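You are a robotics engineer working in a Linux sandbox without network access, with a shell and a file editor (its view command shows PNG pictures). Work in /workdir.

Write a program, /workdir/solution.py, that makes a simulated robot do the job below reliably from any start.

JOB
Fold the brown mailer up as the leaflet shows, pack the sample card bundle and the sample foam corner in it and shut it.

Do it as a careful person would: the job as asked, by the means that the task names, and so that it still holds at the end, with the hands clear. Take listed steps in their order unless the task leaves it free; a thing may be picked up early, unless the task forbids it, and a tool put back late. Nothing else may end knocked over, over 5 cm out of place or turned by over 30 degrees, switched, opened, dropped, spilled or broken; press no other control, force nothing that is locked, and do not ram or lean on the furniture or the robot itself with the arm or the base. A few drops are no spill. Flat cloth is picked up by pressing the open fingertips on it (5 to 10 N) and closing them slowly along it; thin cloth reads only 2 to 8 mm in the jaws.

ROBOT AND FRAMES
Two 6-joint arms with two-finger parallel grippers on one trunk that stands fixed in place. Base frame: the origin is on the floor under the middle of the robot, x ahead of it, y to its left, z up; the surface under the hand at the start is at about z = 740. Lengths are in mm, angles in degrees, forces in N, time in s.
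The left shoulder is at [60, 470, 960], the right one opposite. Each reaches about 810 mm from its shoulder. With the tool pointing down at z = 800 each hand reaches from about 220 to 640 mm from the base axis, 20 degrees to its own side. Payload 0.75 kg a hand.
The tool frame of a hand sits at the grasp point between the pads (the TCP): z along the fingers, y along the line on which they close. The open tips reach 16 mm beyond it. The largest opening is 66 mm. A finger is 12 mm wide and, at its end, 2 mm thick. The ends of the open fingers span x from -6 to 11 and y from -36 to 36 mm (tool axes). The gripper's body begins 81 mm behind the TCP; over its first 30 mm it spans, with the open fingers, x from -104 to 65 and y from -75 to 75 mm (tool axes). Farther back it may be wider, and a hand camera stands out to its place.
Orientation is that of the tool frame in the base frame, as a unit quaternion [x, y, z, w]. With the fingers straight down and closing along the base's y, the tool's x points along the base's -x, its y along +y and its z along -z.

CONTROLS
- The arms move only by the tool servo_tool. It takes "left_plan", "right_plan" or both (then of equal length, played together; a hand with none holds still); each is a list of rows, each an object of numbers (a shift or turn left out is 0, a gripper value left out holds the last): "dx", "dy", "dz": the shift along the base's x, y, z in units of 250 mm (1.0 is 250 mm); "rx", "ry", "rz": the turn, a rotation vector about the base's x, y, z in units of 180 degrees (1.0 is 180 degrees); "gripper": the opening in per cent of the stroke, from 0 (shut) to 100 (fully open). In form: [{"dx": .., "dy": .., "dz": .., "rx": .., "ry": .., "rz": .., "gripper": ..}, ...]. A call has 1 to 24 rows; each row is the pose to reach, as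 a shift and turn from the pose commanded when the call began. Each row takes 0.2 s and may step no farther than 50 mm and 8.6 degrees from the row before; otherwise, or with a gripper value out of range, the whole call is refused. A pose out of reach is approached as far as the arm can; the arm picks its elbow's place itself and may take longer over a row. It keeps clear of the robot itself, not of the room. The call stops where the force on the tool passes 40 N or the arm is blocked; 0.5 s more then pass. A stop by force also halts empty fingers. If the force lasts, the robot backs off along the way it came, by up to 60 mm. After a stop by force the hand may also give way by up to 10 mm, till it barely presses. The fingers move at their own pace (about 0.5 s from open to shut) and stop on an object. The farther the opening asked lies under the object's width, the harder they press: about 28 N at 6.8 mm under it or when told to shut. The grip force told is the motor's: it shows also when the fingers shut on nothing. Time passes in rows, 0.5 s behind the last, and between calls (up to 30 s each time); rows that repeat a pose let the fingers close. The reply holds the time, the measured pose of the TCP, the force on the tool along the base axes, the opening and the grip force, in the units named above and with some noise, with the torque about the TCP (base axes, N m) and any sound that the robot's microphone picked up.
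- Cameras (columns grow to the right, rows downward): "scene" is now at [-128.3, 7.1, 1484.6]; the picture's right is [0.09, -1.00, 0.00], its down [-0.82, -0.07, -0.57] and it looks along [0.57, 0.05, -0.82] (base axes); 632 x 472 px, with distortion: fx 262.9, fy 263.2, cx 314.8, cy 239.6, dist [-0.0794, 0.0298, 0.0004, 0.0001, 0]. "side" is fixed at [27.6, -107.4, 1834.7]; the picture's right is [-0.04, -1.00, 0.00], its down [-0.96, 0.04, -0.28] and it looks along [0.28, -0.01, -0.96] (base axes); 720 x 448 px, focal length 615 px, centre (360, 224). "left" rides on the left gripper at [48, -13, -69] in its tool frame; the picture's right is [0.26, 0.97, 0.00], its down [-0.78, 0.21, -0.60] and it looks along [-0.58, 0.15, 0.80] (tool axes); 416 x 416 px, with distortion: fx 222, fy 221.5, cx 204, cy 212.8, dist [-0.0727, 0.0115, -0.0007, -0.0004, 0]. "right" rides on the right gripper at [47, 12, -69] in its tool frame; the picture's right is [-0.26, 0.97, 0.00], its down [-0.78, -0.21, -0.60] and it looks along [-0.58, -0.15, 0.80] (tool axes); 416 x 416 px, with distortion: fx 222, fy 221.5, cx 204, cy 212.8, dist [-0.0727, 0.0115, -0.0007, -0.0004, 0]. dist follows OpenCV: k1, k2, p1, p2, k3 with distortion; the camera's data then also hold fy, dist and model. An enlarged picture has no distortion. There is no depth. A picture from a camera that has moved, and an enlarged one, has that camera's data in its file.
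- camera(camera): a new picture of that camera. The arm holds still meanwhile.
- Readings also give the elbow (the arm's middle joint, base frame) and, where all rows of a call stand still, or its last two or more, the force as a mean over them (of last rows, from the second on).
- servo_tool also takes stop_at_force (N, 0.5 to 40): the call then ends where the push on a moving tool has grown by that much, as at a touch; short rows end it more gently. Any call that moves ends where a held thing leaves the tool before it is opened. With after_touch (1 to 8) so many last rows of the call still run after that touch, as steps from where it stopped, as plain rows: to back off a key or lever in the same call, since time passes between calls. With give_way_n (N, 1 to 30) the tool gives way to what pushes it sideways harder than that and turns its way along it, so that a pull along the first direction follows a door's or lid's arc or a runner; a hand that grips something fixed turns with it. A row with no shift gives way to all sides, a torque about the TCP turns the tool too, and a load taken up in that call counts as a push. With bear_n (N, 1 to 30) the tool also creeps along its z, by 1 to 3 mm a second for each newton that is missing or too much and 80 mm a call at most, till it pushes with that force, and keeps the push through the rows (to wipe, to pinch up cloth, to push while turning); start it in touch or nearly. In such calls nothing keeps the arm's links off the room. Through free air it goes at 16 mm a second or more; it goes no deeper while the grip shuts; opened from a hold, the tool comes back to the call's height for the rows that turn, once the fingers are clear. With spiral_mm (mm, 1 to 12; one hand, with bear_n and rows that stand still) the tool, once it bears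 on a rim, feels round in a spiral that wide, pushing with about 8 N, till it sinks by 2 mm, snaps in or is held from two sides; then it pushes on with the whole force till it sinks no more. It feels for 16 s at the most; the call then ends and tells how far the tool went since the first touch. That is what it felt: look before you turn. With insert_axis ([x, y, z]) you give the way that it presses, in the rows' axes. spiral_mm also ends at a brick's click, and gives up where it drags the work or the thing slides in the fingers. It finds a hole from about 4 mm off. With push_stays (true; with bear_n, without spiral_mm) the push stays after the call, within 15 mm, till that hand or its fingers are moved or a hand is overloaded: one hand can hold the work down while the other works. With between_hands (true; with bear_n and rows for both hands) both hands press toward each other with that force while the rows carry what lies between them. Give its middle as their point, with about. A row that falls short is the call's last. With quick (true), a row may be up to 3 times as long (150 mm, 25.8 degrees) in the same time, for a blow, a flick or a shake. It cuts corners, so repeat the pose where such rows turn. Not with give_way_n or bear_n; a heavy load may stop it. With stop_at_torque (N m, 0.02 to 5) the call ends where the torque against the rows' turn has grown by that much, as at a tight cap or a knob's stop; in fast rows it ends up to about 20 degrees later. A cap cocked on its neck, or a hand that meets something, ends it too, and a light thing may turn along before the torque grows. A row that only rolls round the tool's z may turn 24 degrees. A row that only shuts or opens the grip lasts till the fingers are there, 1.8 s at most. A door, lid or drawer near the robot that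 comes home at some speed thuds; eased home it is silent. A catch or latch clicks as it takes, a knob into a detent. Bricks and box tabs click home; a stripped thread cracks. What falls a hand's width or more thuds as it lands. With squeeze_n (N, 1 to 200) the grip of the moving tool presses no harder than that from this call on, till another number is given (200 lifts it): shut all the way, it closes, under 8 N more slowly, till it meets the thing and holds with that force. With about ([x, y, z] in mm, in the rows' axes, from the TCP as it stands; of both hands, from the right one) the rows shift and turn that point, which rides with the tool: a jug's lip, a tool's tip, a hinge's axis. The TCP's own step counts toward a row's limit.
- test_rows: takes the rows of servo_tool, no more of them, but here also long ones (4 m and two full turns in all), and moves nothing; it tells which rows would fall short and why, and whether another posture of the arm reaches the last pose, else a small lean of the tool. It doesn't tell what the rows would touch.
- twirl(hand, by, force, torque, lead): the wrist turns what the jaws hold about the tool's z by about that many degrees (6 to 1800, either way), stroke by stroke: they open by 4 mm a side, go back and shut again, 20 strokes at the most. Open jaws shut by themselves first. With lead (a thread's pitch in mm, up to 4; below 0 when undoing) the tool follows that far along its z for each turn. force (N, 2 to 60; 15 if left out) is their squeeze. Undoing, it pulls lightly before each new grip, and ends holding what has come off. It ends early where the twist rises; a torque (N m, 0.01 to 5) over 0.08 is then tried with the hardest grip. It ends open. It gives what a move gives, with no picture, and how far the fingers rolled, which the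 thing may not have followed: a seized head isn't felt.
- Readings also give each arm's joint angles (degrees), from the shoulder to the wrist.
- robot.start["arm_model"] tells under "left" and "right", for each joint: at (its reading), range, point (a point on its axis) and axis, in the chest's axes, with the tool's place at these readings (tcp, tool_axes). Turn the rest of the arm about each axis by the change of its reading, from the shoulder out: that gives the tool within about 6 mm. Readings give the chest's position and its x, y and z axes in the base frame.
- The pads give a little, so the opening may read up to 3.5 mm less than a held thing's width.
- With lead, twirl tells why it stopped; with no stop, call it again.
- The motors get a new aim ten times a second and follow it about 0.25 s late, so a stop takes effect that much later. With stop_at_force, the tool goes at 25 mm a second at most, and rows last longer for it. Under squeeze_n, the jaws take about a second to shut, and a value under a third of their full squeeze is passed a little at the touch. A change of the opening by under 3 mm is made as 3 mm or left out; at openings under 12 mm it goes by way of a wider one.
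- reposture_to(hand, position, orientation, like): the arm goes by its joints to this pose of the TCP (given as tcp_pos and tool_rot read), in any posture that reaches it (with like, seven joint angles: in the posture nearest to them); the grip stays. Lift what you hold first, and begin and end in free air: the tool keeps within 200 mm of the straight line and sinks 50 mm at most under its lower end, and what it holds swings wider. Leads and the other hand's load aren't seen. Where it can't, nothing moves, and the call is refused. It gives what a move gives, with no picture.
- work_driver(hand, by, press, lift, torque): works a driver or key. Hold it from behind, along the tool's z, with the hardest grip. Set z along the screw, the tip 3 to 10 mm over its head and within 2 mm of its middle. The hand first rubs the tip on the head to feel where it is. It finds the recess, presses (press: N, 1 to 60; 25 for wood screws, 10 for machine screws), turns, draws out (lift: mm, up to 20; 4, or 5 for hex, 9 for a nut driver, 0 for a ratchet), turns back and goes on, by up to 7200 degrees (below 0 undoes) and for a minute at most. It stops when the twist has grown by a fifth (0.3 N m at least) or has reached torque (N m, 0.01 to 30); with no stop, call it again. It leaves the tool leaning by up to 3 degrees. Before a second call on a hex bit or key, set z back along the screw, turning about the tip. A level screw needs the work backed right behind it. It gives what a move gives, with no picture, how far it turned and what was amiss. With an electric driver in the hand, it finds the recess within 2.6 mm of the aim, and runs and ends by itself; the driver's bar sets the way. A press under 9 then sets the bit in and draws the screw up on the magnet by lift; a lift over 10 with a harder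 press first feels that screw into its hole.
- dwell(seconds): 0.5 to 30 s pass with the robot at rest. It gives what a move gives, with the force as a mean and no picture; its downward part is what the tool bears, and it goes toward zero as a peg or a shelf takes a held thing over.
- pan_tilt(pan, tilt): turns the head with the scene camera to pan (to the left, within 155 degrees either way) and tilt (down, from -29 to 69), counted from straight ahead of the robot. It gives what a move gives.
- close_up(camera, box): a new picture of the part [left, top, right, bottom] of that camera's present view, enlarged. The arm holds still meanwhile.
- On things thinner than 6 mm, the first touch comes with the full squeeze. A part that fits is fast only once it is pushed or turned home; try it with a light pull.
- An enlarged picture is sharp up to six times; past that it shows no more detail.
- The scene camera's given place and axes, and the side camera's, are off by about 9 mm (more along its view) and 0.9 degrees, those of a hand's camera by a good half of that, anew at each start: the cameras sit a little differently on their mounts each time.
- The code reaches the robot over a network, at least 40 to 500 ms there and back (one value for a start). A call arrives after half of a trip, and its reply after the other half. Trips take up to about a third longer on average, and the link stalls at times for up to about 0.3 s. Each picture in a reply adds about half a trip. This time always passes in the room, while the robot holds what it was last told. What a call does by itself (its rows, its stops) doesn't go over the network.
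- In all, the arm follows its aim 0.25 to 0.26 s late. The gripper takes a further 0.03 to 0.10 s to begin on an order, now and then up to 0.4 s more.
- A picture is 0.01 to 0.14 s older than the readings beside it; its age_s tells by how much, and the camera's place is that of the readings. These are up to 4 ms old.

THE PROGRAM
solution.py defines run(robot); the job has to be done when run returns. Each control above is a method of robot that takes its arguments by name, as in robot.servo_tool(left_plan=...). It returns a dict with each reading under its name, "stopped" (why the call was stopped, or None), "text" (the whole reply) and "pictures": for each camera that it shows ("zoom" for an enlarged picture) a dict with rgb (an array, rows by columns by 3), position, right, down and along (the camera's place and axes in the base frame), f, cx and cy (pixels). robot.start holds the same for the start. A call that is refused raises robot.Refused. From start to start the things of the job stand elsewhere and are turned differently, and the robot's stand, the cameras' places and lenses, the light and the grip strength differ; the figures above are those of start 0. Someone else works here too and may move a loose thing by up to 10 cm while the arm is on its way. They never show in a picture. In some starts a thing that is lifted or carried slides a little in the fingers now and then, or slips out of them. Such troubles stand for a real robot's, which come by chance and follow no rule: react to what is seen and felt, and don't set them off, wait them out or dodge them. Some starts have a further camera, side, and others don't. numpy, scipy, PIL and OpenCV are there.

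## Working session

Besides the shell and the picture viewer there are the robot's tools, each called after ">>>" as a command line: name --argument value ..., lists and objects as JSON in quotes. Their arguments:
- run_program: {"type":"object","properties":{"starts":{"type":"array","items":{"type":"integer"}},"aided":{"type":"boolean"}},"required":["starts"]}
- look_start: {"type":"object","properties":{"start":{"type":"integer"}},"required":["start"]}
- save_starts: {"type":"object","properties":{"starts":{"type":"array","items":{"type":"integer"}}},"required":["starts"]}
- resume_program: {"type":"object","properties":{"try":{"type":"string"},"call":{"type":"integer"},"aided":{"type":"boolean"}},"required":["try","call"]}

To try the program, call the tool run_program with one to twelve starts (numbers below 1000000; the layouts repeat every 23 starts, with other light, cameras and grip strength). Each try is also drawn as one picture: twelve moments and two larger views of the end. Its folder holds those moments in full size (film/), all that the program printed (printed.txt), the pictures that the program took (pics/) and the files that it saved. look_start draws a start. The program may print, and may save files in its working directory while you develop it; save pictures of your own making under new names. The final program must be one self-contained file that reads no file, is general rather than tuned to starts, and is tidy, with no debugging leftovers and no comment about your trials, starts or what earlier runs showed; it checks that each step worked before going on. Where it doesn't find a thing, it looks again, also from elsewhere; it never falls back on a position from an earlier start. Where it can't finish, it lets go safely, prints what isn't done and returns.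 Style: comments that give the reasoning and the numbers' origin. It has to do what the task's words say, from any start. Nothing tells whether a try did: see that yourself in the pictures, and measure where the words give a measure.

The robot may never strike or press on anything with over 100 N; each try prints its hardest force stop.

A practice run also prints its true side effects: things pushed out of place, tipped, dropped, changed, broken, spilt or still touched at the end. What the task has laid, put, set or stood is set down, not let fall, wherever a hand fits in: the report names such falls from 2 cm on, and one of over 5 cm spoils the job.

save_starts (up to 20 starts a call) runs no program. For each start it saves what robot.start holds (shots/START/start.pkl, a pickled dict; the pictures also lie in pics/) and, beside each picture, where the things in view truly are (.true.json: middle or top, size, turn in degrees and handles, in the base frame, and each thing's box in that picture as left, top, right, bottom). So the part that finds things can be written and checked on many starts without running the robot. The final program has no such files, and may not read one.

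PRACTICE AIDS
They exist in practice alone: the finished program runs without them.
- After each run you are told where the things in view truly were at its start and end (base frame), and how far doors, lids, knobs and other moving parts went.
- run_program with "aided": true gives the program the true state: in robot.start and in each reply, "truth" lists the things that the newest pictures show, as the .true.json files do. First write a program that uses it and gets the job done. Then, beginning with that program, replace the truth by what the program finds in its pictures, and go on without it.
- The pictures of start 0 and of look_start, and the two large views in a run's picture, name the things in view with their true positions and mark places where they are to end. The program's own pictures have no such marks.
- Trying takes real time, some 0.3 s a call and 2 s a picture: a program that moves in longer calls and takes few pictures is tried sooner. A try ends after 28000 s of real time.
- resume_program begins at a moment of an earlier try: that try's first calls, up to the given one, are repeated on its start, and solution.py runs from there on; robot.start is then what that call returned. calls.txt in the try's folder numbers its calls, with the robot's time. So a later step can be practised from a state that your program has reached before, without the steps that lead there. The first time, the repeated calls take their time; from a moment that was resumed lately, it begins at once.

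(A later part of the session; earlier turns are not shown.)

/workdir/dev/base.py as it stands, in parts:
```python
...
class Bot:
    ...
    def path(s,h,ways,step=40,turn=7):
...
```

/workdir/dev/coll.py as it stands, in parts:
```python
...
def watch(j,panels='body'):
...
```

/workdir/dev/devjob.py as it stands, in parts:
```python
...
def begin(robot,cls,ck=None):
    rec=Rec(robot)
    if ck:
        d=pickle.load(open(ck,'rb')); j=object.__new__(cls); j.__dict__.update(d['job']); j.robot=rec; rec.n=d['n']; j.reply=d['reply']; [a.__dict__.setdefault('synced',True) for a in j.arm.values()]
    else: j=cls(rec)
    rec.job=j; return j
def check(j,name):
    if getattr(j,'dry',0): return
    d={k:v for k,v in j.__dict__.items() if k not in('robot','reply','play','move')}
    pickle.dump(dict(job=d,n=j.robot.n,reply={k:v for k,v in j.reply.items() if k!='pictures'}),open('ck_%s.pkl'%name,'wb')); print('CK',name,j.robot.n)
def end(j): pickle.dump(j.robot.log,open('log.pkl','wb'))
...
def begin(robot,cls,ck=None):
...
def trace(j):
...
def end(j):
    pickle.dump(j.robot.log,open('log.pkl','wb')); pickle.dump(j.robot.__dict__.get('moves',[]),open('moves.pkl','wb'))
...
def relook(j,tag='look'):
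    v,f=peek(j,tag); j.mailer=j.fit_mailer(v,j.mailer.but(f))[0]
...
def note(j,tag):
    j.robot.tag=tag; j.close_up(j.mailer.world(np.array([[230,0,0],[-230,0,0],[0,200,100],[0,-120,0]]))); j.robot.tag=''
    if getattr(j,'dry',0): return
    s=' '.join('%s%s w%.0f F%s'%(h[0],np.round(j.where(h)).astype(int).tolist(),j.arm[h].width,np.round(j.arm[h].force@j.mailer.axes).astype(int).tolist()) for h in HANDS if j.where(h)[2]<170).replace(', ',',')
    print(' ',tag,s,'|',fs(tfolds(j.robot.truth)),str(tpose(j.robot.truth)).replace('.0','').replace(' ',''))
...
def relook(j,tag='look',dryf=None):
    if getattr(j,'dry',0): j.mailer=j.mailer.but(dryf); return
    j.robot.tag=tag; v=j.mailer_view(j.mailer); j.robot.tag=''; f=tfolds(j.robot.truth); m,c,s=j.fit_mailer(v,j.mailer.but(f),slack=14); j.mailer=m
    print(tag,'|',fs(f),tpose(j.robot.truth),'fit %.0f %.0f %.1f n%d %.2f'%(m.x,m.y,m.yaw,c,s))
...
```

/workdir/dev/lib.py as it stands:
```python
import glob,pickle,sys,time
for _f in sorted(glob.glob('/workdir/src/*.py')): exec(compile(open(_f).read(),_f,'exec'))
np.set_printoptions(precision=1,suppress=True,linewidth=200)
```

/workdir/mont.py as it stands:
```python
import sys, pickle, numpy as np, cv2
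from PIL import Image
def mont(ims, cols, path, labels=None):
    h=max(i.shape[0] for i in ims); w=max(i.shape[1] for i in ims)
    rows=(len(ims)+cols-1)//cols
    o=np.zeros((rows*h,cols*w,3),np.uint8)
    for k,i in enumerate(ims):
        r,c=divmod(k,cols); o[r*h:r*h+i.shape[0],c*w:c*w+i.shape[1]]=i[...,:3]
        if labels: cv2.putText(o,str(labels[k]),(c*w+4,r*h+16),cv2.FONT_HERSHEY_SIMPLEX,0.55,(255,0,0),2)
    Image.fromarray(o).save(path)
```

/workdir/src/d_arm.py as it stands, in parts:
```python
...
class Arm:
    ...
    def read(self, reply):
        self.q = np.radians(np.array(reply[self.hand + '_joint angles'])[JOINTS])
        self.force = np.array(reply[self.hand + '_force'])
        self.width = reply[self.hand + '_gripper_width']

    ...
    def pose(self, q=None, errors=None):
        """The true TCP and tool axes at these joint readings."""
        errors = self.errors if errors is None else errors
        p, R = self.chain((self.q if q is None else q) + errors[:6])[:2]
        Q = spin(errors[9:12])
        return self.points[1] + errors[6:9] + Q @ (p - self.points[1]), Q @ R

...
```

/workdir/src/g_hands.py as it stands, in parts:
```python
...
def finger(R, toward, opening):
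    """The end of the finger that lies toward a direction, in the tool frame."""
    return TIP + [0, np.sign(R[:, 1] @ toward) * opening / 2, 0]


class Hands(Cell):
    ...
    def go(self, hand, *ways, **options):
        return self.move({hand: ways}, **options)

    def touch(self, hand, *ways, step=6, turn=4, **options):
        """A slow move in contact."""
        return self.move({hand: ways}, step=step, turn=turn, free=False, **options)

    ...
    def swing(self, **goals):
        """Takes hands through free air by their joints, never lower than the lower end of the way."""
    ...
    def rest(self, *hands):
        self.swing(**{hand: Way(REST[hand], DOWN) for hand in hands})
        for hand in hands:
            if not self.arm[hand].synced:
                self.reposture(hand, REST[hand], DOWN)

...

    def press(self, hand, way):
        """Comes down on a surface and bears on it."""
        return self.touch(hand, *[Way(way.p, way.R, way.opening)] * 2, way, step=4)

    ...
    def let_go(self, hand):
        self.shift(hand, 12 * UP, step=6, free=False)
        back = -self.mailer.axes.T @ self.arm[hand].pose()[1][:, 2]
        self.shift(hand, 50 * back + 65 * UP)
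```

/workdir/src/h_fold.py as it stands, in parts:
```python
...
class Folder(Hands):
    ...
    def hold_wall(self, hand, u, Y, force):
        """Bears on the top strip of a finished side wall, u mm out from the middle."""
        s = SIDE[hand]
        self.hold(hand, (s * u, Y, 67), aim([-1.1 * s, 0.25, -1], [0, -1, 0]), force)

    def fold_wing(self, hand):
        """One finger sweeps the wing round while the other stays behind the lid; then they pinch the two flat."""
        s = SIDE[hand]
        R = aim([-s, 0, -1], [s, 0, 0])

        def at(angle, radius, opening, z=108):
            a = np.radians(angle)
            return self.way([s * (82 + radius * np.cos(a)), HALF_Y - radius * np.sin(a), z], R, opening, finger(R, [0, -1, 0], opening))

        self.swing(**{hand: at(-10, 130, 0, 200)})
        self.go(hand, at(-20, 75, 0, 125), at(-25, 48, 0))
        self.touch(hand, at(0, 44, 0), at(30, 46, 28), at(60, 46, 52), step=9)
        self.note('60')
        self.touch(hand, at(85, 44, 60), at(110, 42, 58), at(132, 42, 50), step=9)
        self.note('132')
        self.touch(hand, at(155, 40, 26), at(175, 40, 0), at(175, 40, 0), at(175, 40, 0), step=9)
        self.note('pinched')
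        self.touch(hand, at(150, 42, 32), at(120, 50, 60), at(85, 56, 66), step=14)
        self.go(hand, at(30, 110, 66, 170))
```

```bash
cd /workdir; cat dev/devjob.py dev/coll.py dev/dry.py dev/show.py dev/crop.py
```

```text
from lib import *
import os
SHORT={'front wall':'front','back wall':'back','lid':'lid','tuck flap':'flap'}
for _h in HANDS: SHORT.update({_h+' outer wall':_h+' outer',_h+' wall top':_h+' top',_h+' inner wall':_h+' inner',_h+' front ear':_h+' front ear',_h+' back ear':_h+' back ear',_h+' lid wing':_h+' wing'})
def tfolds(truth): return {SHORT[t['name'][13:]]:t['now'] for t in truth or [] if 'now' in t}
def tpose(truth):
    for t in truth or []:
        if t['name']=='brown mailer': return t['centre'][:2]+[t['yaw'],t['tilt']]
    return []
def ab(n): return ''.join(w[0] for w in n.split()) if ' ' in n else n
def fs(f,lim=1.5): return ' '.join('%s=%.0f'%(ab(k),v) for k,v in sorted(f.items()) if abs(v)>lim)
class Rec:
    def __init__(s,robot): s.robot=robot; s.start=robot.start; s.log=[]; s.n=0; s.truth=None; s.job=None; s.tag=''; s.Refused=robot.Refused
    def __getattr__(s,name):
        f=getattr(s.robot,name)
        def call(**kw):
            r=f(**kw); s.n+=1
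            if r.get('stopped'): print('STOP',s.n,r['stopped'])
            if 'sound' in r.get('text','').lower() or 'click' in r.get('text','').lower(): print('HEARD',s.n,r.get('heard','?'+r['text'][-80:]))
            for c,p in (r.get('pictures') or {}).items():
                if name not in('camera','close_up'): continue
                s.truth=r.get('truth'); p=dict(p); p['truth']=s.truth; p['tag']=s.tag; p['n']=s.n; p['state']={k:v for k,v in s.job.reply.items() if k not in('pictures','text','truth','arm_model')}
                j=s.job; p['scene_error']=j.scene_error; p['mailer']=j.mailer and (j.mailer.x,j.mailer.y,j.mailer.yaw,dict(j.mailer.folds)); p['errors']={h:j.arm[h].errors for h in HANDS}
                s.log.append((kw.get('camera')+('_zoom' if c=='zoom' else ''),p))
            return r
        return call
def begin(robot,cls,ck=None):
    rec=Rec(robot)
    if ck:
        d=pickle.load(open(ck,'rb')); j=object.__new__(cls); j.__dict__.update(d['job']); j.robot=rec; rec.n=d['n']; j.reply=d['reply']; [a.__dict__.setdefault('synced',True) for a in j.arm.values()]
    else: j=cls(rec)
    rec.job=j; return j
def check(j,name):
    if getattr(j,'dry',0): return
    d={k:v for k,v in j.__dict__.items() if k not in('robot','reply','play','move')}
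    pickle.dump(dict(job=d,n=j.robot.n,reply={k:v for k,v in j.reply.items() if k!='pictures'}),open('ck_%s.pkl'%name,'wb')); print('CK',name,j.robot.n)
def end(j): pickle.dump(j.robot.log,open('log.pkl','wb'))
def peek(j,tag,P=None,rad=150):
    j.robot.tag=tag
    if P is None: v=j.mailer_view(j.mailer)
    else: v=j.close_up(j.mailer.world(np.array(P)+rad*np.array([[1,0,0],[-1,0,0],[0,1,0],[0,-1,0]])))
    j.robot.tag=''; f=tfolds(j.robot.truth); print(tag,'|',fs(f),tpose(j.robot.truth)); return v,f
def tip(j,h,t=TIP): p,R=j.arm[h].pose(); return j.mailer.local(p+R@t)
def rep(j,h,tag='',t=TIP):
    a=j.arm[h]; p,R=a.pose(a.wanted); print(tag,h[0],'want',j.mailer.local(p+R@t),'at',tip(j,h,t),'F',a.force@j.mailer.axes)
def at(j,P,R,g=None,t=TIP,F=(0,0,0)):
    R=j.mailer.axes@R; return Way(j.mailer.world(P)-R@t,R,g,j.mailer.axes@F)
class Dry:
    start=None; Refused=Exception
    def dwell(s,**k): return s.job.reply
def dry(j):
    def play(commands,**o):
        for h,p in commands.items():
            a=j.arm[h]; a.command=p[-1][0]; a.q=a.command+a.lag(a.command,0)
            for q,g in p:
                if g is not None: a.opening=a.width=g
            P,R=a.pose(); z=min((P+R@(TIP+[0,s*a.opening/2,0]))[2] for s in(-1,1)); a.force=np.array([0,0,3*max(0,2-z)])
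        return True
    for a in j.arm.values(): a.lag_terms=a.lag_terms*0; a.learn=lambda k:0; a.lead=lambda q,p:0*q
    def reposture(h,p,R,bend=1):
        a=j.arm[h]; q=a.posture(p,R,bend)
        if q is None: raise Failed('reposture %s'%p)
        j.play({h:[(x,None) for x in np.linspace(a.q,q,20)]}); a.wanted=q; a.push=np.zeros(3); a.trim=np.zeros(3); a.synced=True
    j.reposture=reposture
    j.play=play; j.close_up=lambda *a,**k:None; j.picture=lambda *a,**k:None; j.mailer_view=lambda *a,**k:None
    j.fit_mailer=lambda v,g,*a,**k:(g,300,1.0); j.robot.robot.job=j; j.dry=True
_begin=begin
def begin(robot,cls,ck=None):
    if isinstance(robot,Dry) and not ck:
        robot.start=pickle.load(open('/workdir/shots/12/start.pkl','rb')); j=_begin(robot,cls); j.mailer=Mailer(*eval(os.environ.get('M','387,130,-88')))
        for h,a in j.arm.items(): a.q=a.wanted=a.command=a.solve(REST[h],DOWN,a.q); a.synced=True
        j.prepare=lambda:None
    else: j=_begin(robot,cls,ck)
    if isinstance(robot,Dry): dry(j)
    return j

def trace(j):
    move=j.move; j.robot.moves=[]
    def wrapped(ways,**o):
        q0={h:j.arm[h].q for h in ways}; ok=move(ways,**o)
        for h in ways:
            a=j.arm[h]; p,R,pts,ax=a.chain(a.q)
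            j.robot.moves.append(dict(h=h,q=a.q,q0=q0[h],qc=a.command,want=a.wanted,s=a.heading,g=a.load(a.q),F=a.force,T=np.array(j.reply.get(h+'_wrist_torque',[0,0,0])),free=o.get('free',True),J=np.r_[np.cross(ax,p-pts).T,ax.T],R=R,tag=j.robot.tag,n=j.robot.n))
        return ok
    j.move=wrapped
def end(j):
    pickle.dump(j.robot.log,open('log.pkl','wb')); pickle.dump(j.robot.__dict__.get('moves',[]),open('moves.pkl','wb'))
def tf(j,n=None,P=(0,-60,30),r=110):
    j.close_up(j.mailer.world(np.array(P)+r*np.array([[1,0,0],[-1,0,0],[0,1,0],[0,-1,0]]))); f=tfolds(j.robot.truth)
    return f.get(n,np.nan) if n else fs(f)
def hover(j,h,w,tol=0.8):
    a=j.arm[h]; off=np.zeros(3)
    for k in range(4):
        j.move({h:[Way(w.p+off,w.R,w.opening)]},free=k==0); e=w.p-a.pose()[0]
        if np.abs(e[:2]).max()<tol: break
        off=off+e*[1,1,0]
    return j.mailer.axes.T@off
def relook(j,tag='look'):
    v,f=peek(j,tag); j.mailer=j.fit_mailer(v,j.mailer.but(f))[0]
def wait(j,s): j.take(j.robot.dwell(seconds=s))
def note(j,tag):
    j.robot.tag=tag; j.close_up(j.mailer.world(np.array([[230,0,0],[-230,0,0],[0,200,100],[0,-120,0]]))); j.robot.tag=''
    if getattr(j,'dry',0): return
    s=' '.join('%s%s w%.0f F%s'%(h[0],np.round(j.where(h)).astype(int).tolist(),j.arm[h].width,np.round(j.arm[h].force@j.mailer.axes).astype(int).tolist()) for h in HANDS if j.where(h)[2]<170).replace(', ',',')
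    print(' ',tag,s,'|',fs(tfolds(j.robot.truth)),str(tpose(j.robot.truth)).replace('.0','').replace(' ',''))
Hands.note=note
def relook(j,tag='look',dryf=None):
    if getattr(j,'dry',0): j.mailer=j.mailer.but(dryf); return
    j.robot.tag=tag; v=j.mailer_view(j.mailer); j.robot.tag=''; f=tfolds(j.robot.truth); m,c,s=j.fit_mailer(v,j.mailer.but(f),slack=14); j.mailer=m
    print(tag,'|',fs(f),tpose(j.robot.truth),'fit %.0f %.0f %.1f n%d %.2f'%(m.x,m.y,m.yaw,c,s))
def fold(j,**f):
    j.mailer=j.mailer.but({k.replace('_',' '):v for k,v in f.items()})

def need(j,name,lo,hi=999):
    if getattr(j,'dry',0): return
    v=tfolds(j.robot.truth).get(name)
    if v is not None and not lo<=v<=hi: raise Failed('%s=%.0f'%(name,v))

def resync(j):
    if getattr(j,'dry',0):
        for a in j.arm.values(): a.synced=True
        return
    L=pickle.load(open('/workdir/runs/051_start12/ck_ri.pkl','rb'))['job']['arm']
    for h in HANDS: j.arm[h].lag_terms=L[h].lag_terms; j.arm[h].lag_doubt=L[h].lag_doubt; j.reposture(h,REST[h],DOWN)
def foot(j,h,tag):
    j.robot.tag=tag; j.close_up(j.mailer.world(np.array([[150,0,0],[-150,0,0],[0,100,100],[0,-80,0]]))); j.robot.tag=''
    if getattr(j,'dry',0): return
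    f=tfolds(j.robot.truth); o,t,i=[f.get(h+' '+n,np.nan) for n in('outer','top','inner')]; a=np.radians(np.cumsum([o,t,i])); L=np.array([63.1,6.8,65.3])
    s=' '.join('%s%s w%.1f F%s'%(k[0],np.round(j.where(k)).astype(int).tolist(),j.arm[k].width,np.round(j.arm[k].force@j.mailer.axes).astype(int).tolist()) for k in HANDS).replace(', ',',')
    print(' ',tag,s,'g%.0f'%j.reply[h+'_grip_force'],'| %.1f %.1f %.1f foot u%.1f z%.1f'%(o,t,i,93.2+L@np.cos(a),1.5+L@np.sin(a)),'b%.0f f%.0f'%(f.get('back',np.nan),f.get('front',np.nan)),str(tpose(j.robot.truth)).replace('.0','').replace(' ',''))
Hands.foot=foot
from lib import *
from scipy.spatial import cKDTree
def boxpts(x,y,z,s=12):
    g=[np.linspace(a,b,max(2,int(abs(b-a)/s)+2)) for a,b in (x,y,z)]; P=np.stack(np.meshgrid(*g,indexing='ij'),-1).reshape(-1,3)
    lo,hi=P.min(0),P.max(0); return P[((P==lo)|(P==hi)).any(1)]
def hand_cloud(hand,g):
    parts={}
    for s,n in ((-1,'f-'),(1,'f+')):
        P=[]
        for d in list(range(0,74,5))+[85,97]:
            w=5.5+0.32*min(d,73)
            P+=[[2.5+x,s*(g/2+y),16-d] for x in np.linspace(-w,w,3+int(w/6)) for y in (0.087*min(d,73),min(1.8+0.43*d,27))]
        parts[n]=np.array(P)
    cy=13*SIDE[hand]
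    parts['rail']=boxpts((-25,25),(-77,77),(-110,-81)); parts['cam']=boxpts((30,68),(cy-18,cy+18),(-105,-62))
    parts['d405']=boxpts((-104,-25),(-23,23),(-150,-95)); parts['wrist']=boxpts((-30,30),(-30,30),(-220,-110),18)
    return parts
def cloud(arm,q,g):
    p,R=arm.pose(q); parts={k:p+v@R.T for k,v in hand_cloud(arm.hand,g).items()}
    _,_,pts,_=arm.chain(q); a,b=pts[2],pts[4]; u=unit(b-a); v=unit(np.cross(u,[0,0.1,1])); w=np.cross(u,v)
    parts['forearm']=np.array([a+(b-a)*t+32*(np.cos(k)*v+np.sin(k)*w) for t in np.linspace(0,1,14) for k in np.arange(0,6.2,0.8)])
    return parts
def boxdist(P,lo,hi):
    d=np.maximum(np.array(lo)-P,P-np.array(hi)); return np.where((d<0).all(1),d.max(1),np.linalg.norm(d.clip(0),axis=1))
def panel_dist(m,P,names=None):
    out={}
    for n,(R,t) in m.placed().items():
        if names and n not in names: continue
        L=(P-t)@R; o=PANELS[n]['outline']; near=(L[:,:2]>o.min(0)-25).all(1)&(L[:,:2]<o.max(0)+25).all(1)&(abs(L[:,2])<25)
        if not near.any(): continue
        c=o.astype(np.float32); d=np.array([max(0,-cv2.pointPolygonTest(c,(float(x),float(y)),True)) for x,y in L[near,:2]])
        out[n]=np.hypot(d,L[near,2]-1.5).min()-1.5
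    return out
def audit(j,qs,gs,panels=False):
    C={h:cloud(j.arm[h],qs[h],gs[h]) for h in HANDS}; out={}
    A={h:np.vstack(list(C[h].values())) for h in HANDS}; N={h:np.concatenate([[k]*len(v) for k,v in C[h].items()]) for h in HANDS}
    d,i=cKDTree(A['left']).query(A['right']); k=d.argmin(); out['arms']=(d[k],N['left'][i[k]]+'/'+N['right'][k],18)
    for h in HANDS:
        d=boxdist(A[h],[-400,-605,-100],[185,605,93]); out[h[0]+' deck']=(d.min(),N[h][d.argmin()],10)
        d=boxdist(A[h]-np.outer(A[h][:,2],[0.3,0,0]),[495,-700,-100],[900,50,265]); out[h[0]+' leaflet']=(d.min(),N[h][d.argmin()],10)
        k=~np.isin(N[h],['f-','f+']); out[h[0]+' table']=(A[h][k,2].min(),N[h][k][A[h][k,2].argmin()],12)
        out[h[0]+' q5']=(abs(np.degrees(qs[h][4])),'',14); a=j.arm[h]
        lim=np.degrees(np.minimum(qs[h]-a.limits[:,0],a.limits[:,1]-qs[h])); out[h[0]+' lim']=(lim.min(),'j%d'%lim.argmin(),8)
        out[h[0]+' reach']=(np.degrees(np.radians(168.7)-qs[h][2]),'',22)
        if panels and j.mailer:
            for part,P in C[h].items():
                if panels=='body' and part in('f-','f+'): continue
                for n,d in panel_dist(j.mailer,P).items(): out['%s %s:%s'%(h[0],part,n)]=(d,'',6)
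    return out
def watch(j,panels='body'):
    play=j.play
    def wrapped(commands,**o):
        worst={}; gs={h:j.arm[h].opening for h in HANDS}
        for i in range(max(map(len,commands.values()))):
            qs={h:j.arm[h].q for h in HANDS}
            for h,p in commands.items():
                q,g=p[min(i,len(p)-1)]; qs[h]=q+j.arm[h].lag(q,0)-j.arm[h].lead(q,getattr(j,'_push',{}).get(h,j.arm[h].push)); gs[h]=gs[h] if g is None else g
            for k,v in audit(j,qs,gs,panels).items():
                if v[0]<v[2] and (k=='arms' or k[0] in [h[0] for h in commands]) and v[0]<worst.get(k,(1e9,))[0]: worst[k]=v
        s=' '.join('%s=%.0f%s;'%(k,v[0],v[1] and '('+v[1]+')') for k,v in worst.items())
        if s and s!=getattr(watch,'last',''): print('   !',*[('%s:%d'%(f.name,f.lineno)) for f in __import__('traceback').extract_stack() if f.name not in('wrapped','move','wm') and 'workdir' in f.filename and 'dev' not in f.filename][-2:],s)
        watch.last=s
        return play(commands,**o)
    j.play=wrapped
    move=j.move
    def wm(ways,**o):
        j._push={h:(w[-1].push+j.arm[h].push)/2 for h,w in ways.items()}
        return move(ways,**o)
    j.move=wm
class Mock:
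    Refused=Exception
    def __init__(s,st=12): s.start=pickle.load(open('/workdir/shots/%d/start.pkl'%st,'rb'))
def mock(cls,m,st=12):
    j=cls(Mock(st)); j.mailer=m
    for h,a in j.arm.items(): a.q=a.wanted=a.command=a.solve(REST[h],DOWN,a.q); a.synced=True
    def play(commands,**o):
        for h,p in commands.items():
            a=j.arm[h]; a.q=a.command=p[-1][0]
            for q,g in p:
                if g is not None: a.opening=a.width=g
        return True
    j.play=play; return j
import sys,os,runpy; sys.path.insert(0,'/workdir/dev')
import devjob
os.makedirs('/tmp/dry',exist_ok=True); os.chdir('/tmp/dry')
runpy.run_path('/workdir/solution.py')['run'](devjob.Dry())
import sys,glob,pickle,numpy as np,cv2
sys.path.insert(0,'/workdir')
from mont import *
def last(): return sorted(glob.glob('/workdir/runs/*'),key=lambda p:int(p.split('/')[-1].split('_')[0]))[-1]
def rundir(a):
    if a=='-': return last()
    n,_,s=str(a).partition(':'); return sorted(glob.glob('/workdir/runs/%03d_start%s'%(int(n),s or '*')))[0]
if __name__=='__main__':
    d=rundir(sys.argv[1]); L=pickle.load(open(d+'/log.pkl','rb'))
    cols=int(sys.argv[2]); sc=float(sys.argv[3]); idx=eval(sys.argv[4]) if len(sys.argv)>4 else range(len(L))
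    idx=[i for i in idx if i<len(L)]
    ims=[cv2.resize(L[i][1]['rgb'],None,fx=sc,fy=sc,interpolation=cv2.INTER_AREA) for i in idx]
    mont(ims,cols,'/workdir/v/a.png',[f"{i} {L[i][1].get('tag','')}" for i in idx]); print(d,len(L))
import sys,pickle,numpy as np,cv2
sys.path.insert(0,'/workdir/dev'); sys.path.insert(0,'/workdir')
from lib import *
from mont import *
from show import rundir
# crop.py run cols "[i,..]" X,Y,Z half_mm
d=rundir(sys.argv[1]); L=pickle.load(open(d+'/log.pkl','rb')); cols=int(sys.argv[2]); idx=[i for i in eval(sys.argv[3]) if -len(L)<=i<len(L)]; P=np.array(eval(sys.argv[4]),float); half=float(sys.argv[5]); S=int(sys.argv[6]) if len(sys.argv)>6 else 360
ims=[]
for i in idx:
    p=L[i][1]; v=View(p).moved(p['scene_error']) if L[i][0].startswith('scene') else View(p); M=Mailer(*p['mailer']); c=v.project(M.world(P)); k=p['f']/np.linalg.norm(v.position-M.world(P))*half
    A=np.array([[S/2/k,0,S/2-c[0]*S/2/k],[0,S/2/k,S/2-c[1]*S/2/k]]); ims.append(cv2.warpAffine(p['rgb'],A,(S,S),flags=cv2.INTER_CUBIC))
mont(ims,cols,'/workdir/v/a.png',[f"{i} {L[i][1].get('tag','')}" for i in idx]); print(len(L))
```

```bash
cd /workdir; python3 dev/show.py 77 3 0.75; ls runs/077_start12
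```

```text
/workdir/runs/077_start12 15
calls.txt
ck_latched.pkl
ck_wings.pkl
film
film.png
log.pkl
moves.pkl
pics
printed.txt
solution.py
```

View /workdir/v/a.png

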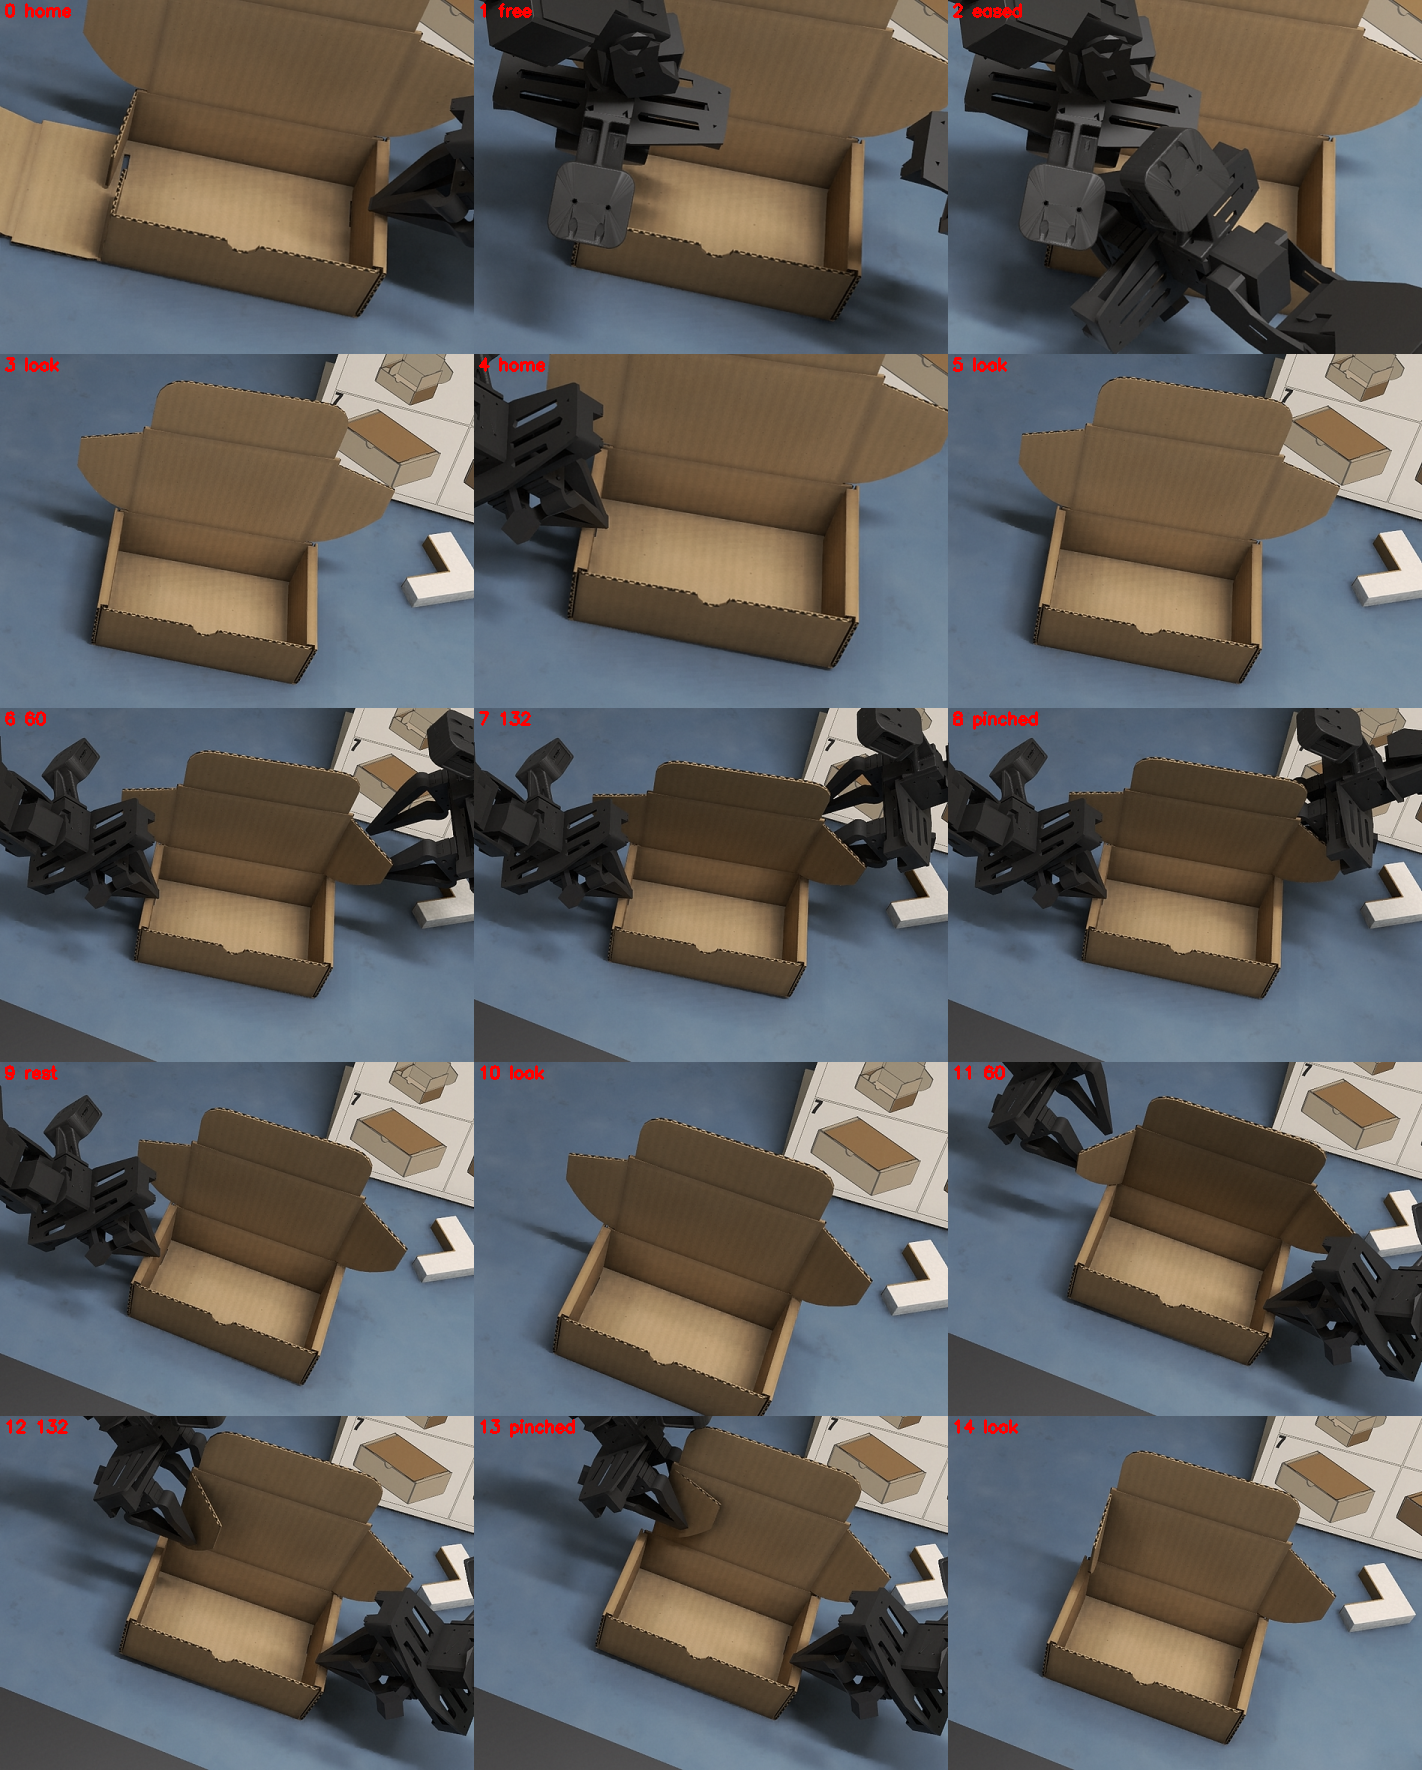

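```bash
cd /workdir; python3 - <<'E'
import re
s=open('src/h_fold.py').read()
a=s.index('    def fold_wing')
s=s[:a]+'''    def fold_wing(self, hand):
        """One finger sweeps the wing round while the other stays behind the lid; then they pinch the two flat."""
        s = SIDE[hand]
        R = aim([-s, 0, -1], [s, 0, 0])

        def at(angle, radius, opening, z=112):
            a = np.radians(angle)
            return self.way([s * (82 + radius * np.cos(a)), HALF_Y - radius * np.sin(a), z], R, opening, finger(R, [0, -1, 0], opening))

        self.swing(**{hand: at(-10, 130, 0, 200)})
        self.go(hand, at(-20, 75, 0, 130), at(-28, 42, 0))
        self.touch(hand, at(0, 36, 0), at(30, 36, 22), at(60, 37, 42), step=9)
        self.note('60')
        self.touch(hand, at(85, 37, 52), at(110, 38, 54), at(132, 40, 48), step=9)
        self.note('132')
        self.touch(hand, at(155, 40, 26), at(175, 40, 0), at(175, 40, 0), at(175, 40, 0), step=9)
        self.note('pinched')
        self.touch(hand, at(150, 42, 32), at(120, 50, 60), at(85, 56, 66), step=14)
        self.go(hand, at(30, 110, 66, 170))

    def shut_lid(self, hand):
        """The front finger bends the flap and leads the lid down; the back finger then cradles the lid against it."""
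        s = SIDE[hand]

        def spot(lid, flap, reach):
            """The place on the outside of the flap (reach > 0) or of the lid (reach < 0), from their crease."""
            a, b = np.radians([lid, lid + flap * (reach > 0)])
            return np.array([s * 20, HALF_Y - 109.5 * np.sin(a) - reach * np.sin(b) + 1.5 * np.cos(b),
                             64.4 + 109.5 * np.cos(a) + reach * np.cos(b) + 1.5 * np.sin(b)])

        def at(point, lean, opening, front=True, force=0):
            R = aim([-0.05 * s, np.tan(np.radians(lean)), -1], [s, 0, 0])
            return self.way(point, R, opening, finger(R, [0, -1 if front else 1, 0], opening), -force * UP)

        def cradle(lid, flap, reach, back):
            point = spot(lid, flap, reach)
            gap = spot(lid, flap, -back) - point
            return at(point, np.degrees(np.arctan2(gap[2], gap[1])), min(np.linalg.norm(gap), OPEN))

        self.swing(**{hand: at(spot(4, 0, 85), 0, 0)})
        self.go(hand, at(spot(-6, 0, 70), -5, 0), at(spot(-6, 0, 42), -5, 0), step=25)
        self.touch(hand, *[at(spot(lid, flap, 40), -5, 0) for lid, flap in ((0, 0), (15, 4), (30, 10), (45, 22))], step=10)
        self.note('45/22')
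        self.touch(hand, *[at(spot(lid, flap, 40), 0, opening) for lid, flap, opening in ((50, 45, 30), (52, 70, 60))], step=8)
        self.note('52/70')
        self.touch(hand, cradle(50, 95, 40, 48), cradle(50, 118, 38, 48))
        self.note('50/118')
        self.touch(hand, cradle(58, 118, 36, 48), cradle(67, 112, 28, 48))
        self.note('67/112')
        self.touch(hand, at(spot(72, 0, -42), 0, OPEN, False, 2), at(spot(80, 0, -40), -5, OPEN, False, 4))
        self.note('80')
        self.touch(hand, at(spot(90, 0, -38), -5, OPEN, False, 12))
        self.note('90')
        self.touch(hand, at(spot(90, 0, -38) + 25 * UP, -5, OPEN, False))
        self.go(hand, at(spot(90, 0, -38) + 110 * UP, -5, OPEN, False))
'''
open('src/h_fold.py','w').write(s)
E
cat > solution.py <<'E'
import sys; sys.path.insert(0,'/workdir/dev')
from devjob import *
from coll import *
def run(robot):
    j=begin(robot,Folder,'/workdir/runs/077_start12/ck_wings.pkl')
    try:
        trace(j)
        if getattr(j,'dry',0): watch(j,False)
        j.hold_wall('left',88,-25,20)
        j.fold_wing('right'); j.rest('right'); j.let_go('left'); j.rest('left'); relook(j,dryf={'right wing':95}); check(j,'wings')
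        j.hold_wall('right',89,-30,20)
        j.shut_lid('left'); j.rest('left'); j.let_go('right'); j.rest('right'); relook(j); check(j,'shut')
    except Failed as e: print('FAILED',e)
    finally: end(j)
E
python3 dev/dry.py
```

```text
FAILED the left arm does not reach [ 424.   40. 1007.]
```

```bash
cd /workdir; python3 - <<'E'
s=open('src/h_fold.py').read()
s=s.replace("R = aim([-0.05 * s, np.tan(np.radians(lean)), -1], [s, 0, 0])\n            return self.way(point, R, opening, finger(R, [0, -1 if","R = aim([-s * np.interp(point[2], [150, 220], [0.15, 0.55]), np.tan(np.radians(lean)), -1], [s, 0, 0])\n            return self.way(point, R, opening, finger(R, [0, -1 if")
s=s.replace("np.array([s * 20, HALF_Y - 109.5","np.array([s * 25, HALF_Y - 109.5")
open('src/h_fold.py','w').write(s)
E
python3 dev/dry.py
```

```text
(no output)
```

>>> resume_program --try "077_start12" --call 424 --aided true

```text
start 12: the program ran to its end; ended at 932 s after 20 calls; force stops 0; side effects: none; picture: runs/078_start12/film.png
truly, at the start (base frame, mm): brown mailer middle [387.0, 130.0, 741.0], turned -88.0 degrees; sample card bundle middle [391.0, 453.0, 748.0], turned 55.0 degrees; brown mailer inside top [391.0, 130.0, 743.0], turned -88.0 degrees; sample foam corner middle [531.0, -172.0, 748.0], turned 33.0 degrees; brown mailer right wall top middle [391.0, -30.0, 741.0], turned to 0.0 degrees (shut 90.0, open 0.0); brown mailer right inner wall middle [392.0, -64.0, 741.0], turned to 0.0 degrees (shut 90.0, open 0.0); brown mailer right outer wall middle [391.0, 5.0, 741.0], turned to -0.0 degrees (shut 90.0, open 0.0); brown mailer right front ear middle [304.0, 13.0, 741.0], turned to -0.0 degrees (shut 90.0, open 0.0); brown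 mailer right back ear middle [477.0, 18.0, 741.0], turned to 0.0 degrees (shut 90.0, open 0.0); brown mailer front wall middle [300.0, 128.0, 741.0], turned to 0.0 degrees (shut 90.0, open 0.0); brown mailer back wall middle [475.0, 132.0, 741.0], turned to -0.0 degrees (shut 90.0, open 0.0); brown mailer left wall top middle [383.0, 290.0, 741.0], turned to 0.0 degrees (shut 90.0, open 0.0); brown mailer left outer wall middle [384.0, 255.0, 741.0], turned to -0.0 degrees (shut 90.0, open 0.0); brown mailer left inner wall middle [382.0, 324.0, 741.0], turned to 0.0 degrees (shut 90.0, open 0.0); brown mailer left front ear middle [298.0, 243.0, 741.0], turned to -0.0 degrees (shut 90.0, open 0.0); brown mailer right lid wing middle [565.0, 30.0, 741.0], turned to 0.0 degrees (shut 90.0, open 0.0)
truly, at the end (base frame, mm): brown mailer middle [329.0, 22.0, 742.0], turned -106.0 degrees; sample card bundle middle [391.0, 453.0, 748.0], turned 55.0 degrees; brown mailer inside top [333.0, 21.0, 743.0], turned -106.0 degrees; sample foam corner middle [531.0, -172.0, 748.0], turned 33.0 degrees; brown mailer right lid wing middle [341.0, -89.0, 859.0], turned to 23.6 degrees (shut 90.0, open 0.0); brown mailer left wall top middle [353.0, 109.0, 804.0], turned to 95.0 degrees (shut 90.0, open 0.0); brown mailer left lid wing middle [377.0, 92.0, 857.0], turned to 93.4 degrees (shut 90.0, open 0.0); brown mailer left front ear middle [322.0, 117.0, 772.0], turned to 89.5 degrees (shut 90.0, open 0.0); brown mailer left outer wall middle [354.0, 112.0, 773.0], turned to 89.6 degrees (shut 90.0, open 0.0); brown mailer left inner wall middle [352.0, 106.0, 773.0], turned to 85.3 degrees (shut 90.0, open 0.0); brown mailer left back ear middle [383.0, 100.0, 771.0],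 turned to 89.5 degrees (shut 90.0, open 0.0); brown mailer right wall top middle [304.0, -65.0, 804.0], turned to 93.7 degrees (shut 90.0, open 0.0); brown mailer right outer wall middle [304.0, -68.0, 773.0], turned to 89.6 degrees (shut 90.0, open 0.0); brown mailer right inner wall middle [306.0, -61.0, 773.0], turned to 85.7 degrees (shut 90.0, open 0.0); brown mailer right front ear middle [274.0, -56.0, 772.0], turned to 89.5 degrees (shut 90.0, open 0.0); brown mailer tuck flap middle [370.0, 10.0, 942.0], turned to -0.0 degrees (shut 90.0, open 0.0)
truly, parts that move: brown mailer right wall top turns from 90 (shut) to 0 (open) degrees: 0 at the start, 0 to 95.1 on the way, 93.7 at the end; brown mailer right inner wall turns from 90 (shut) to 0 (open) degrees: 0 at the start, 0 to 100.6 on the way, 85.7 at the end; brown mailer right outer wall turns from 90 (shut) to 0 (open) degrees: -0 at the start, -0 to 89.9 on the way, 89.6 at the end; brown mailer right front ear turns from 90 (shut) to 0 (open) degrees: -0 at the start, -0 to 89.5 on the way, 89.5 at the end; brown mailer right back ear turns from 90 (shut) to 0 (open) degrees: 0 at the start, 0 to 0 on the way, 0 at the end; brown mailer front wall turns from 90 (shut) to 0 (open) degrees: 0 at the start, 0 to 89.5 on the way, 89.5 at the end; brown mailer back wall turns from 90 (shut) to 0 (open) degrees: -0 at the start, -0 to 91.2 on the way, 90.8 at the end; brown mailer left wall top turns from 90 (shut) to 0 (open) degrees: 0 at the start, 0 to 95 on the way, 95 at the end
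  60 l[-89,-25,66] w0 F[1,2,25] r[107,53,112] w41 F[3,-1,2] | front=90 lbe=90 lfe=90 li=85 lo=90 lt=95 lw=94 lid=4 ri=86 ro=90 rt=94 rw=44 [359,24,-90,0]
  132 l[-90,-26,65] w0 F[-1,0,28] r[69,68,113] w48 F[7,1,2] | front=90 lbe=90 lfe=90 li=86 lo=90 lt=95 lw=93 lid=16 ri=86 ro=90 rt=94 rw=24 [359,24,-90,1]
  pinched l[-90,-26,65] w0 F[1,2,26] r[46,59,111] w0 F[2,-2,-1] | back=91 front=90 lbe=90 lfe=90 li=85 lo=90 lt=95 lw=93 lid=10 rt=94 rw=24 [358,24,-90,1]
look | lbe=90 lfe=90 li=85 lo=90 lt=95 lw=93 rfe=90 ri=86 ro=90 rt=94 rw=24 [329.0, 22.0, -106.0, 0] fit 335 24 -105.6 n94 0.33
CK wings 444
FAILED the right arm does not reach [261. -98. 926.]
```

```bash
cd /workdir; python3 dev/crop.py 78 4 "[0,1,2,3]" "(80,50,120)" 110 350
```

```text
4
```

View /workdir/v/a.png

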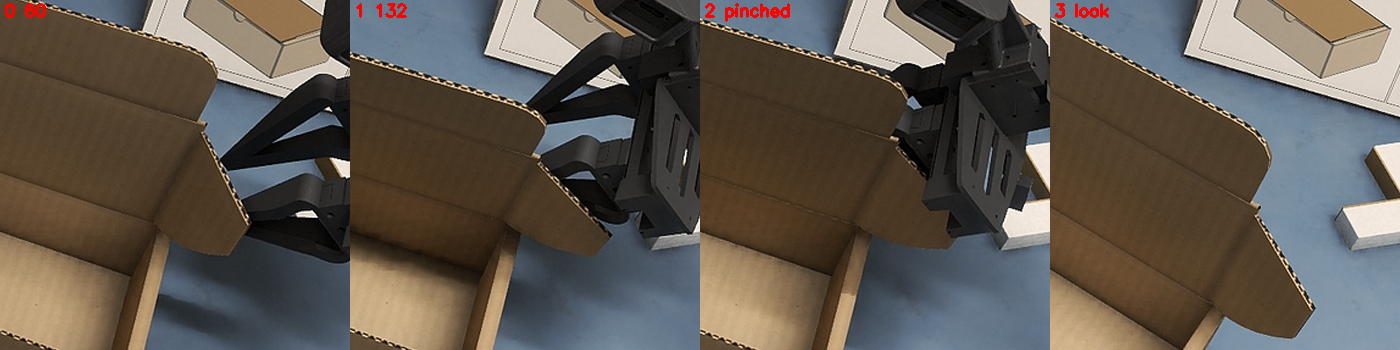

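```bash
cd /workdir; python3 - <<'E'
s=open('src/g_hands.py').read()
s=s.replace('''    def press(self, hand, way):''','''    def follow(self, hand, *ways, step=9, give=20):
        """A slow move against a light load: what the soft arm lags behind is added to its aim, up to give mm."""
        arm = self.arm[hand]
        for way in ways:
            for _ in range(3):
                self.touch(hand, way, step=step, turn=6)
                p, R = arm.pose()
                miss = way.p + way.R @ TIP - p - R @ TIP
                arm.trim = arm.trim + 0.7 * miss
                arm.trim *= min(1, give / np.linalg.norm(arm.trim))
                if np.linalg.norm(miss) < 3.5:
                    break

    def press(self, hand, way):''')
s=s.replace("arm.trim *= min(1, give / np.linalg.norm(arm.trim))","arm.trim *= give / max(give, np.linalg.norm(arm.trim))")
open('src/g_hands.py','w').write(s)
s=open('src/h_fold.py').read()
a=s.index('        def at(angle, radius, opening, z=112)'); b=s.index('    def shut_lid')
s=s[:a]+'''        def at(angle, radius, opening, z=106):
            a, bend = np.radians(angle), np.interp(angle, [0, 30, 60, 100], [0, 6, 6, 0])
            return self.way([s * (82 + radius * np.cos(a)), HALF_Y - bend - radius * np.sin(a), z], R, opening, finger(R, [0, -1, 0], opening))

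        self.swing(**{hand: at(-10, 130, 0, 200)})
        self.go(hand, at(-20, 75, 0, 130), at(-28, 42, 0))
        self.follow(hand, at(0, 38, 0), at(25, 38, 22), at(45, 38, 36), at(65, 38, 48))
        self.note('65')
        self.follow(hand, at(85, 38, 54), at(108, 38, 54), at(132, 40, 48))
        self.note('132')
        self.touch(hand, at(155, 40, 26), at(175, 40, 0), at(175, 40, 0), at(175, 40, 0), step=9)
        self.note('pinched')
        self.arm[hand].trim = np.zeros(3)
        self.touch(hand, at(150, 42, 32), at(120, 50, 60), at(85, 56, 66), step=14)
        self.go(hand, at(30, 110, 66, 170))

'''+s[b:]
s=s.replace("self.touch(hand, *[at(spot(lid, flap, 40), -5, 0)","self.follow(hand, *[at(spot(lid, flap, 40), -5, 0)")
s=s.replace("self.touch(hand, *[at(spot(lid, flap, 40), 0, opening)","self.follow(hand, *[at(spot(lid, flap, 40), 0, opening)")
s=s.replace("self.touch(hand, cradle(","self.follow(hand, cradle(")
open('src/h_fold.py','w').write(s)
E
python3 dev/dry.py
```

```text
(no output)
```

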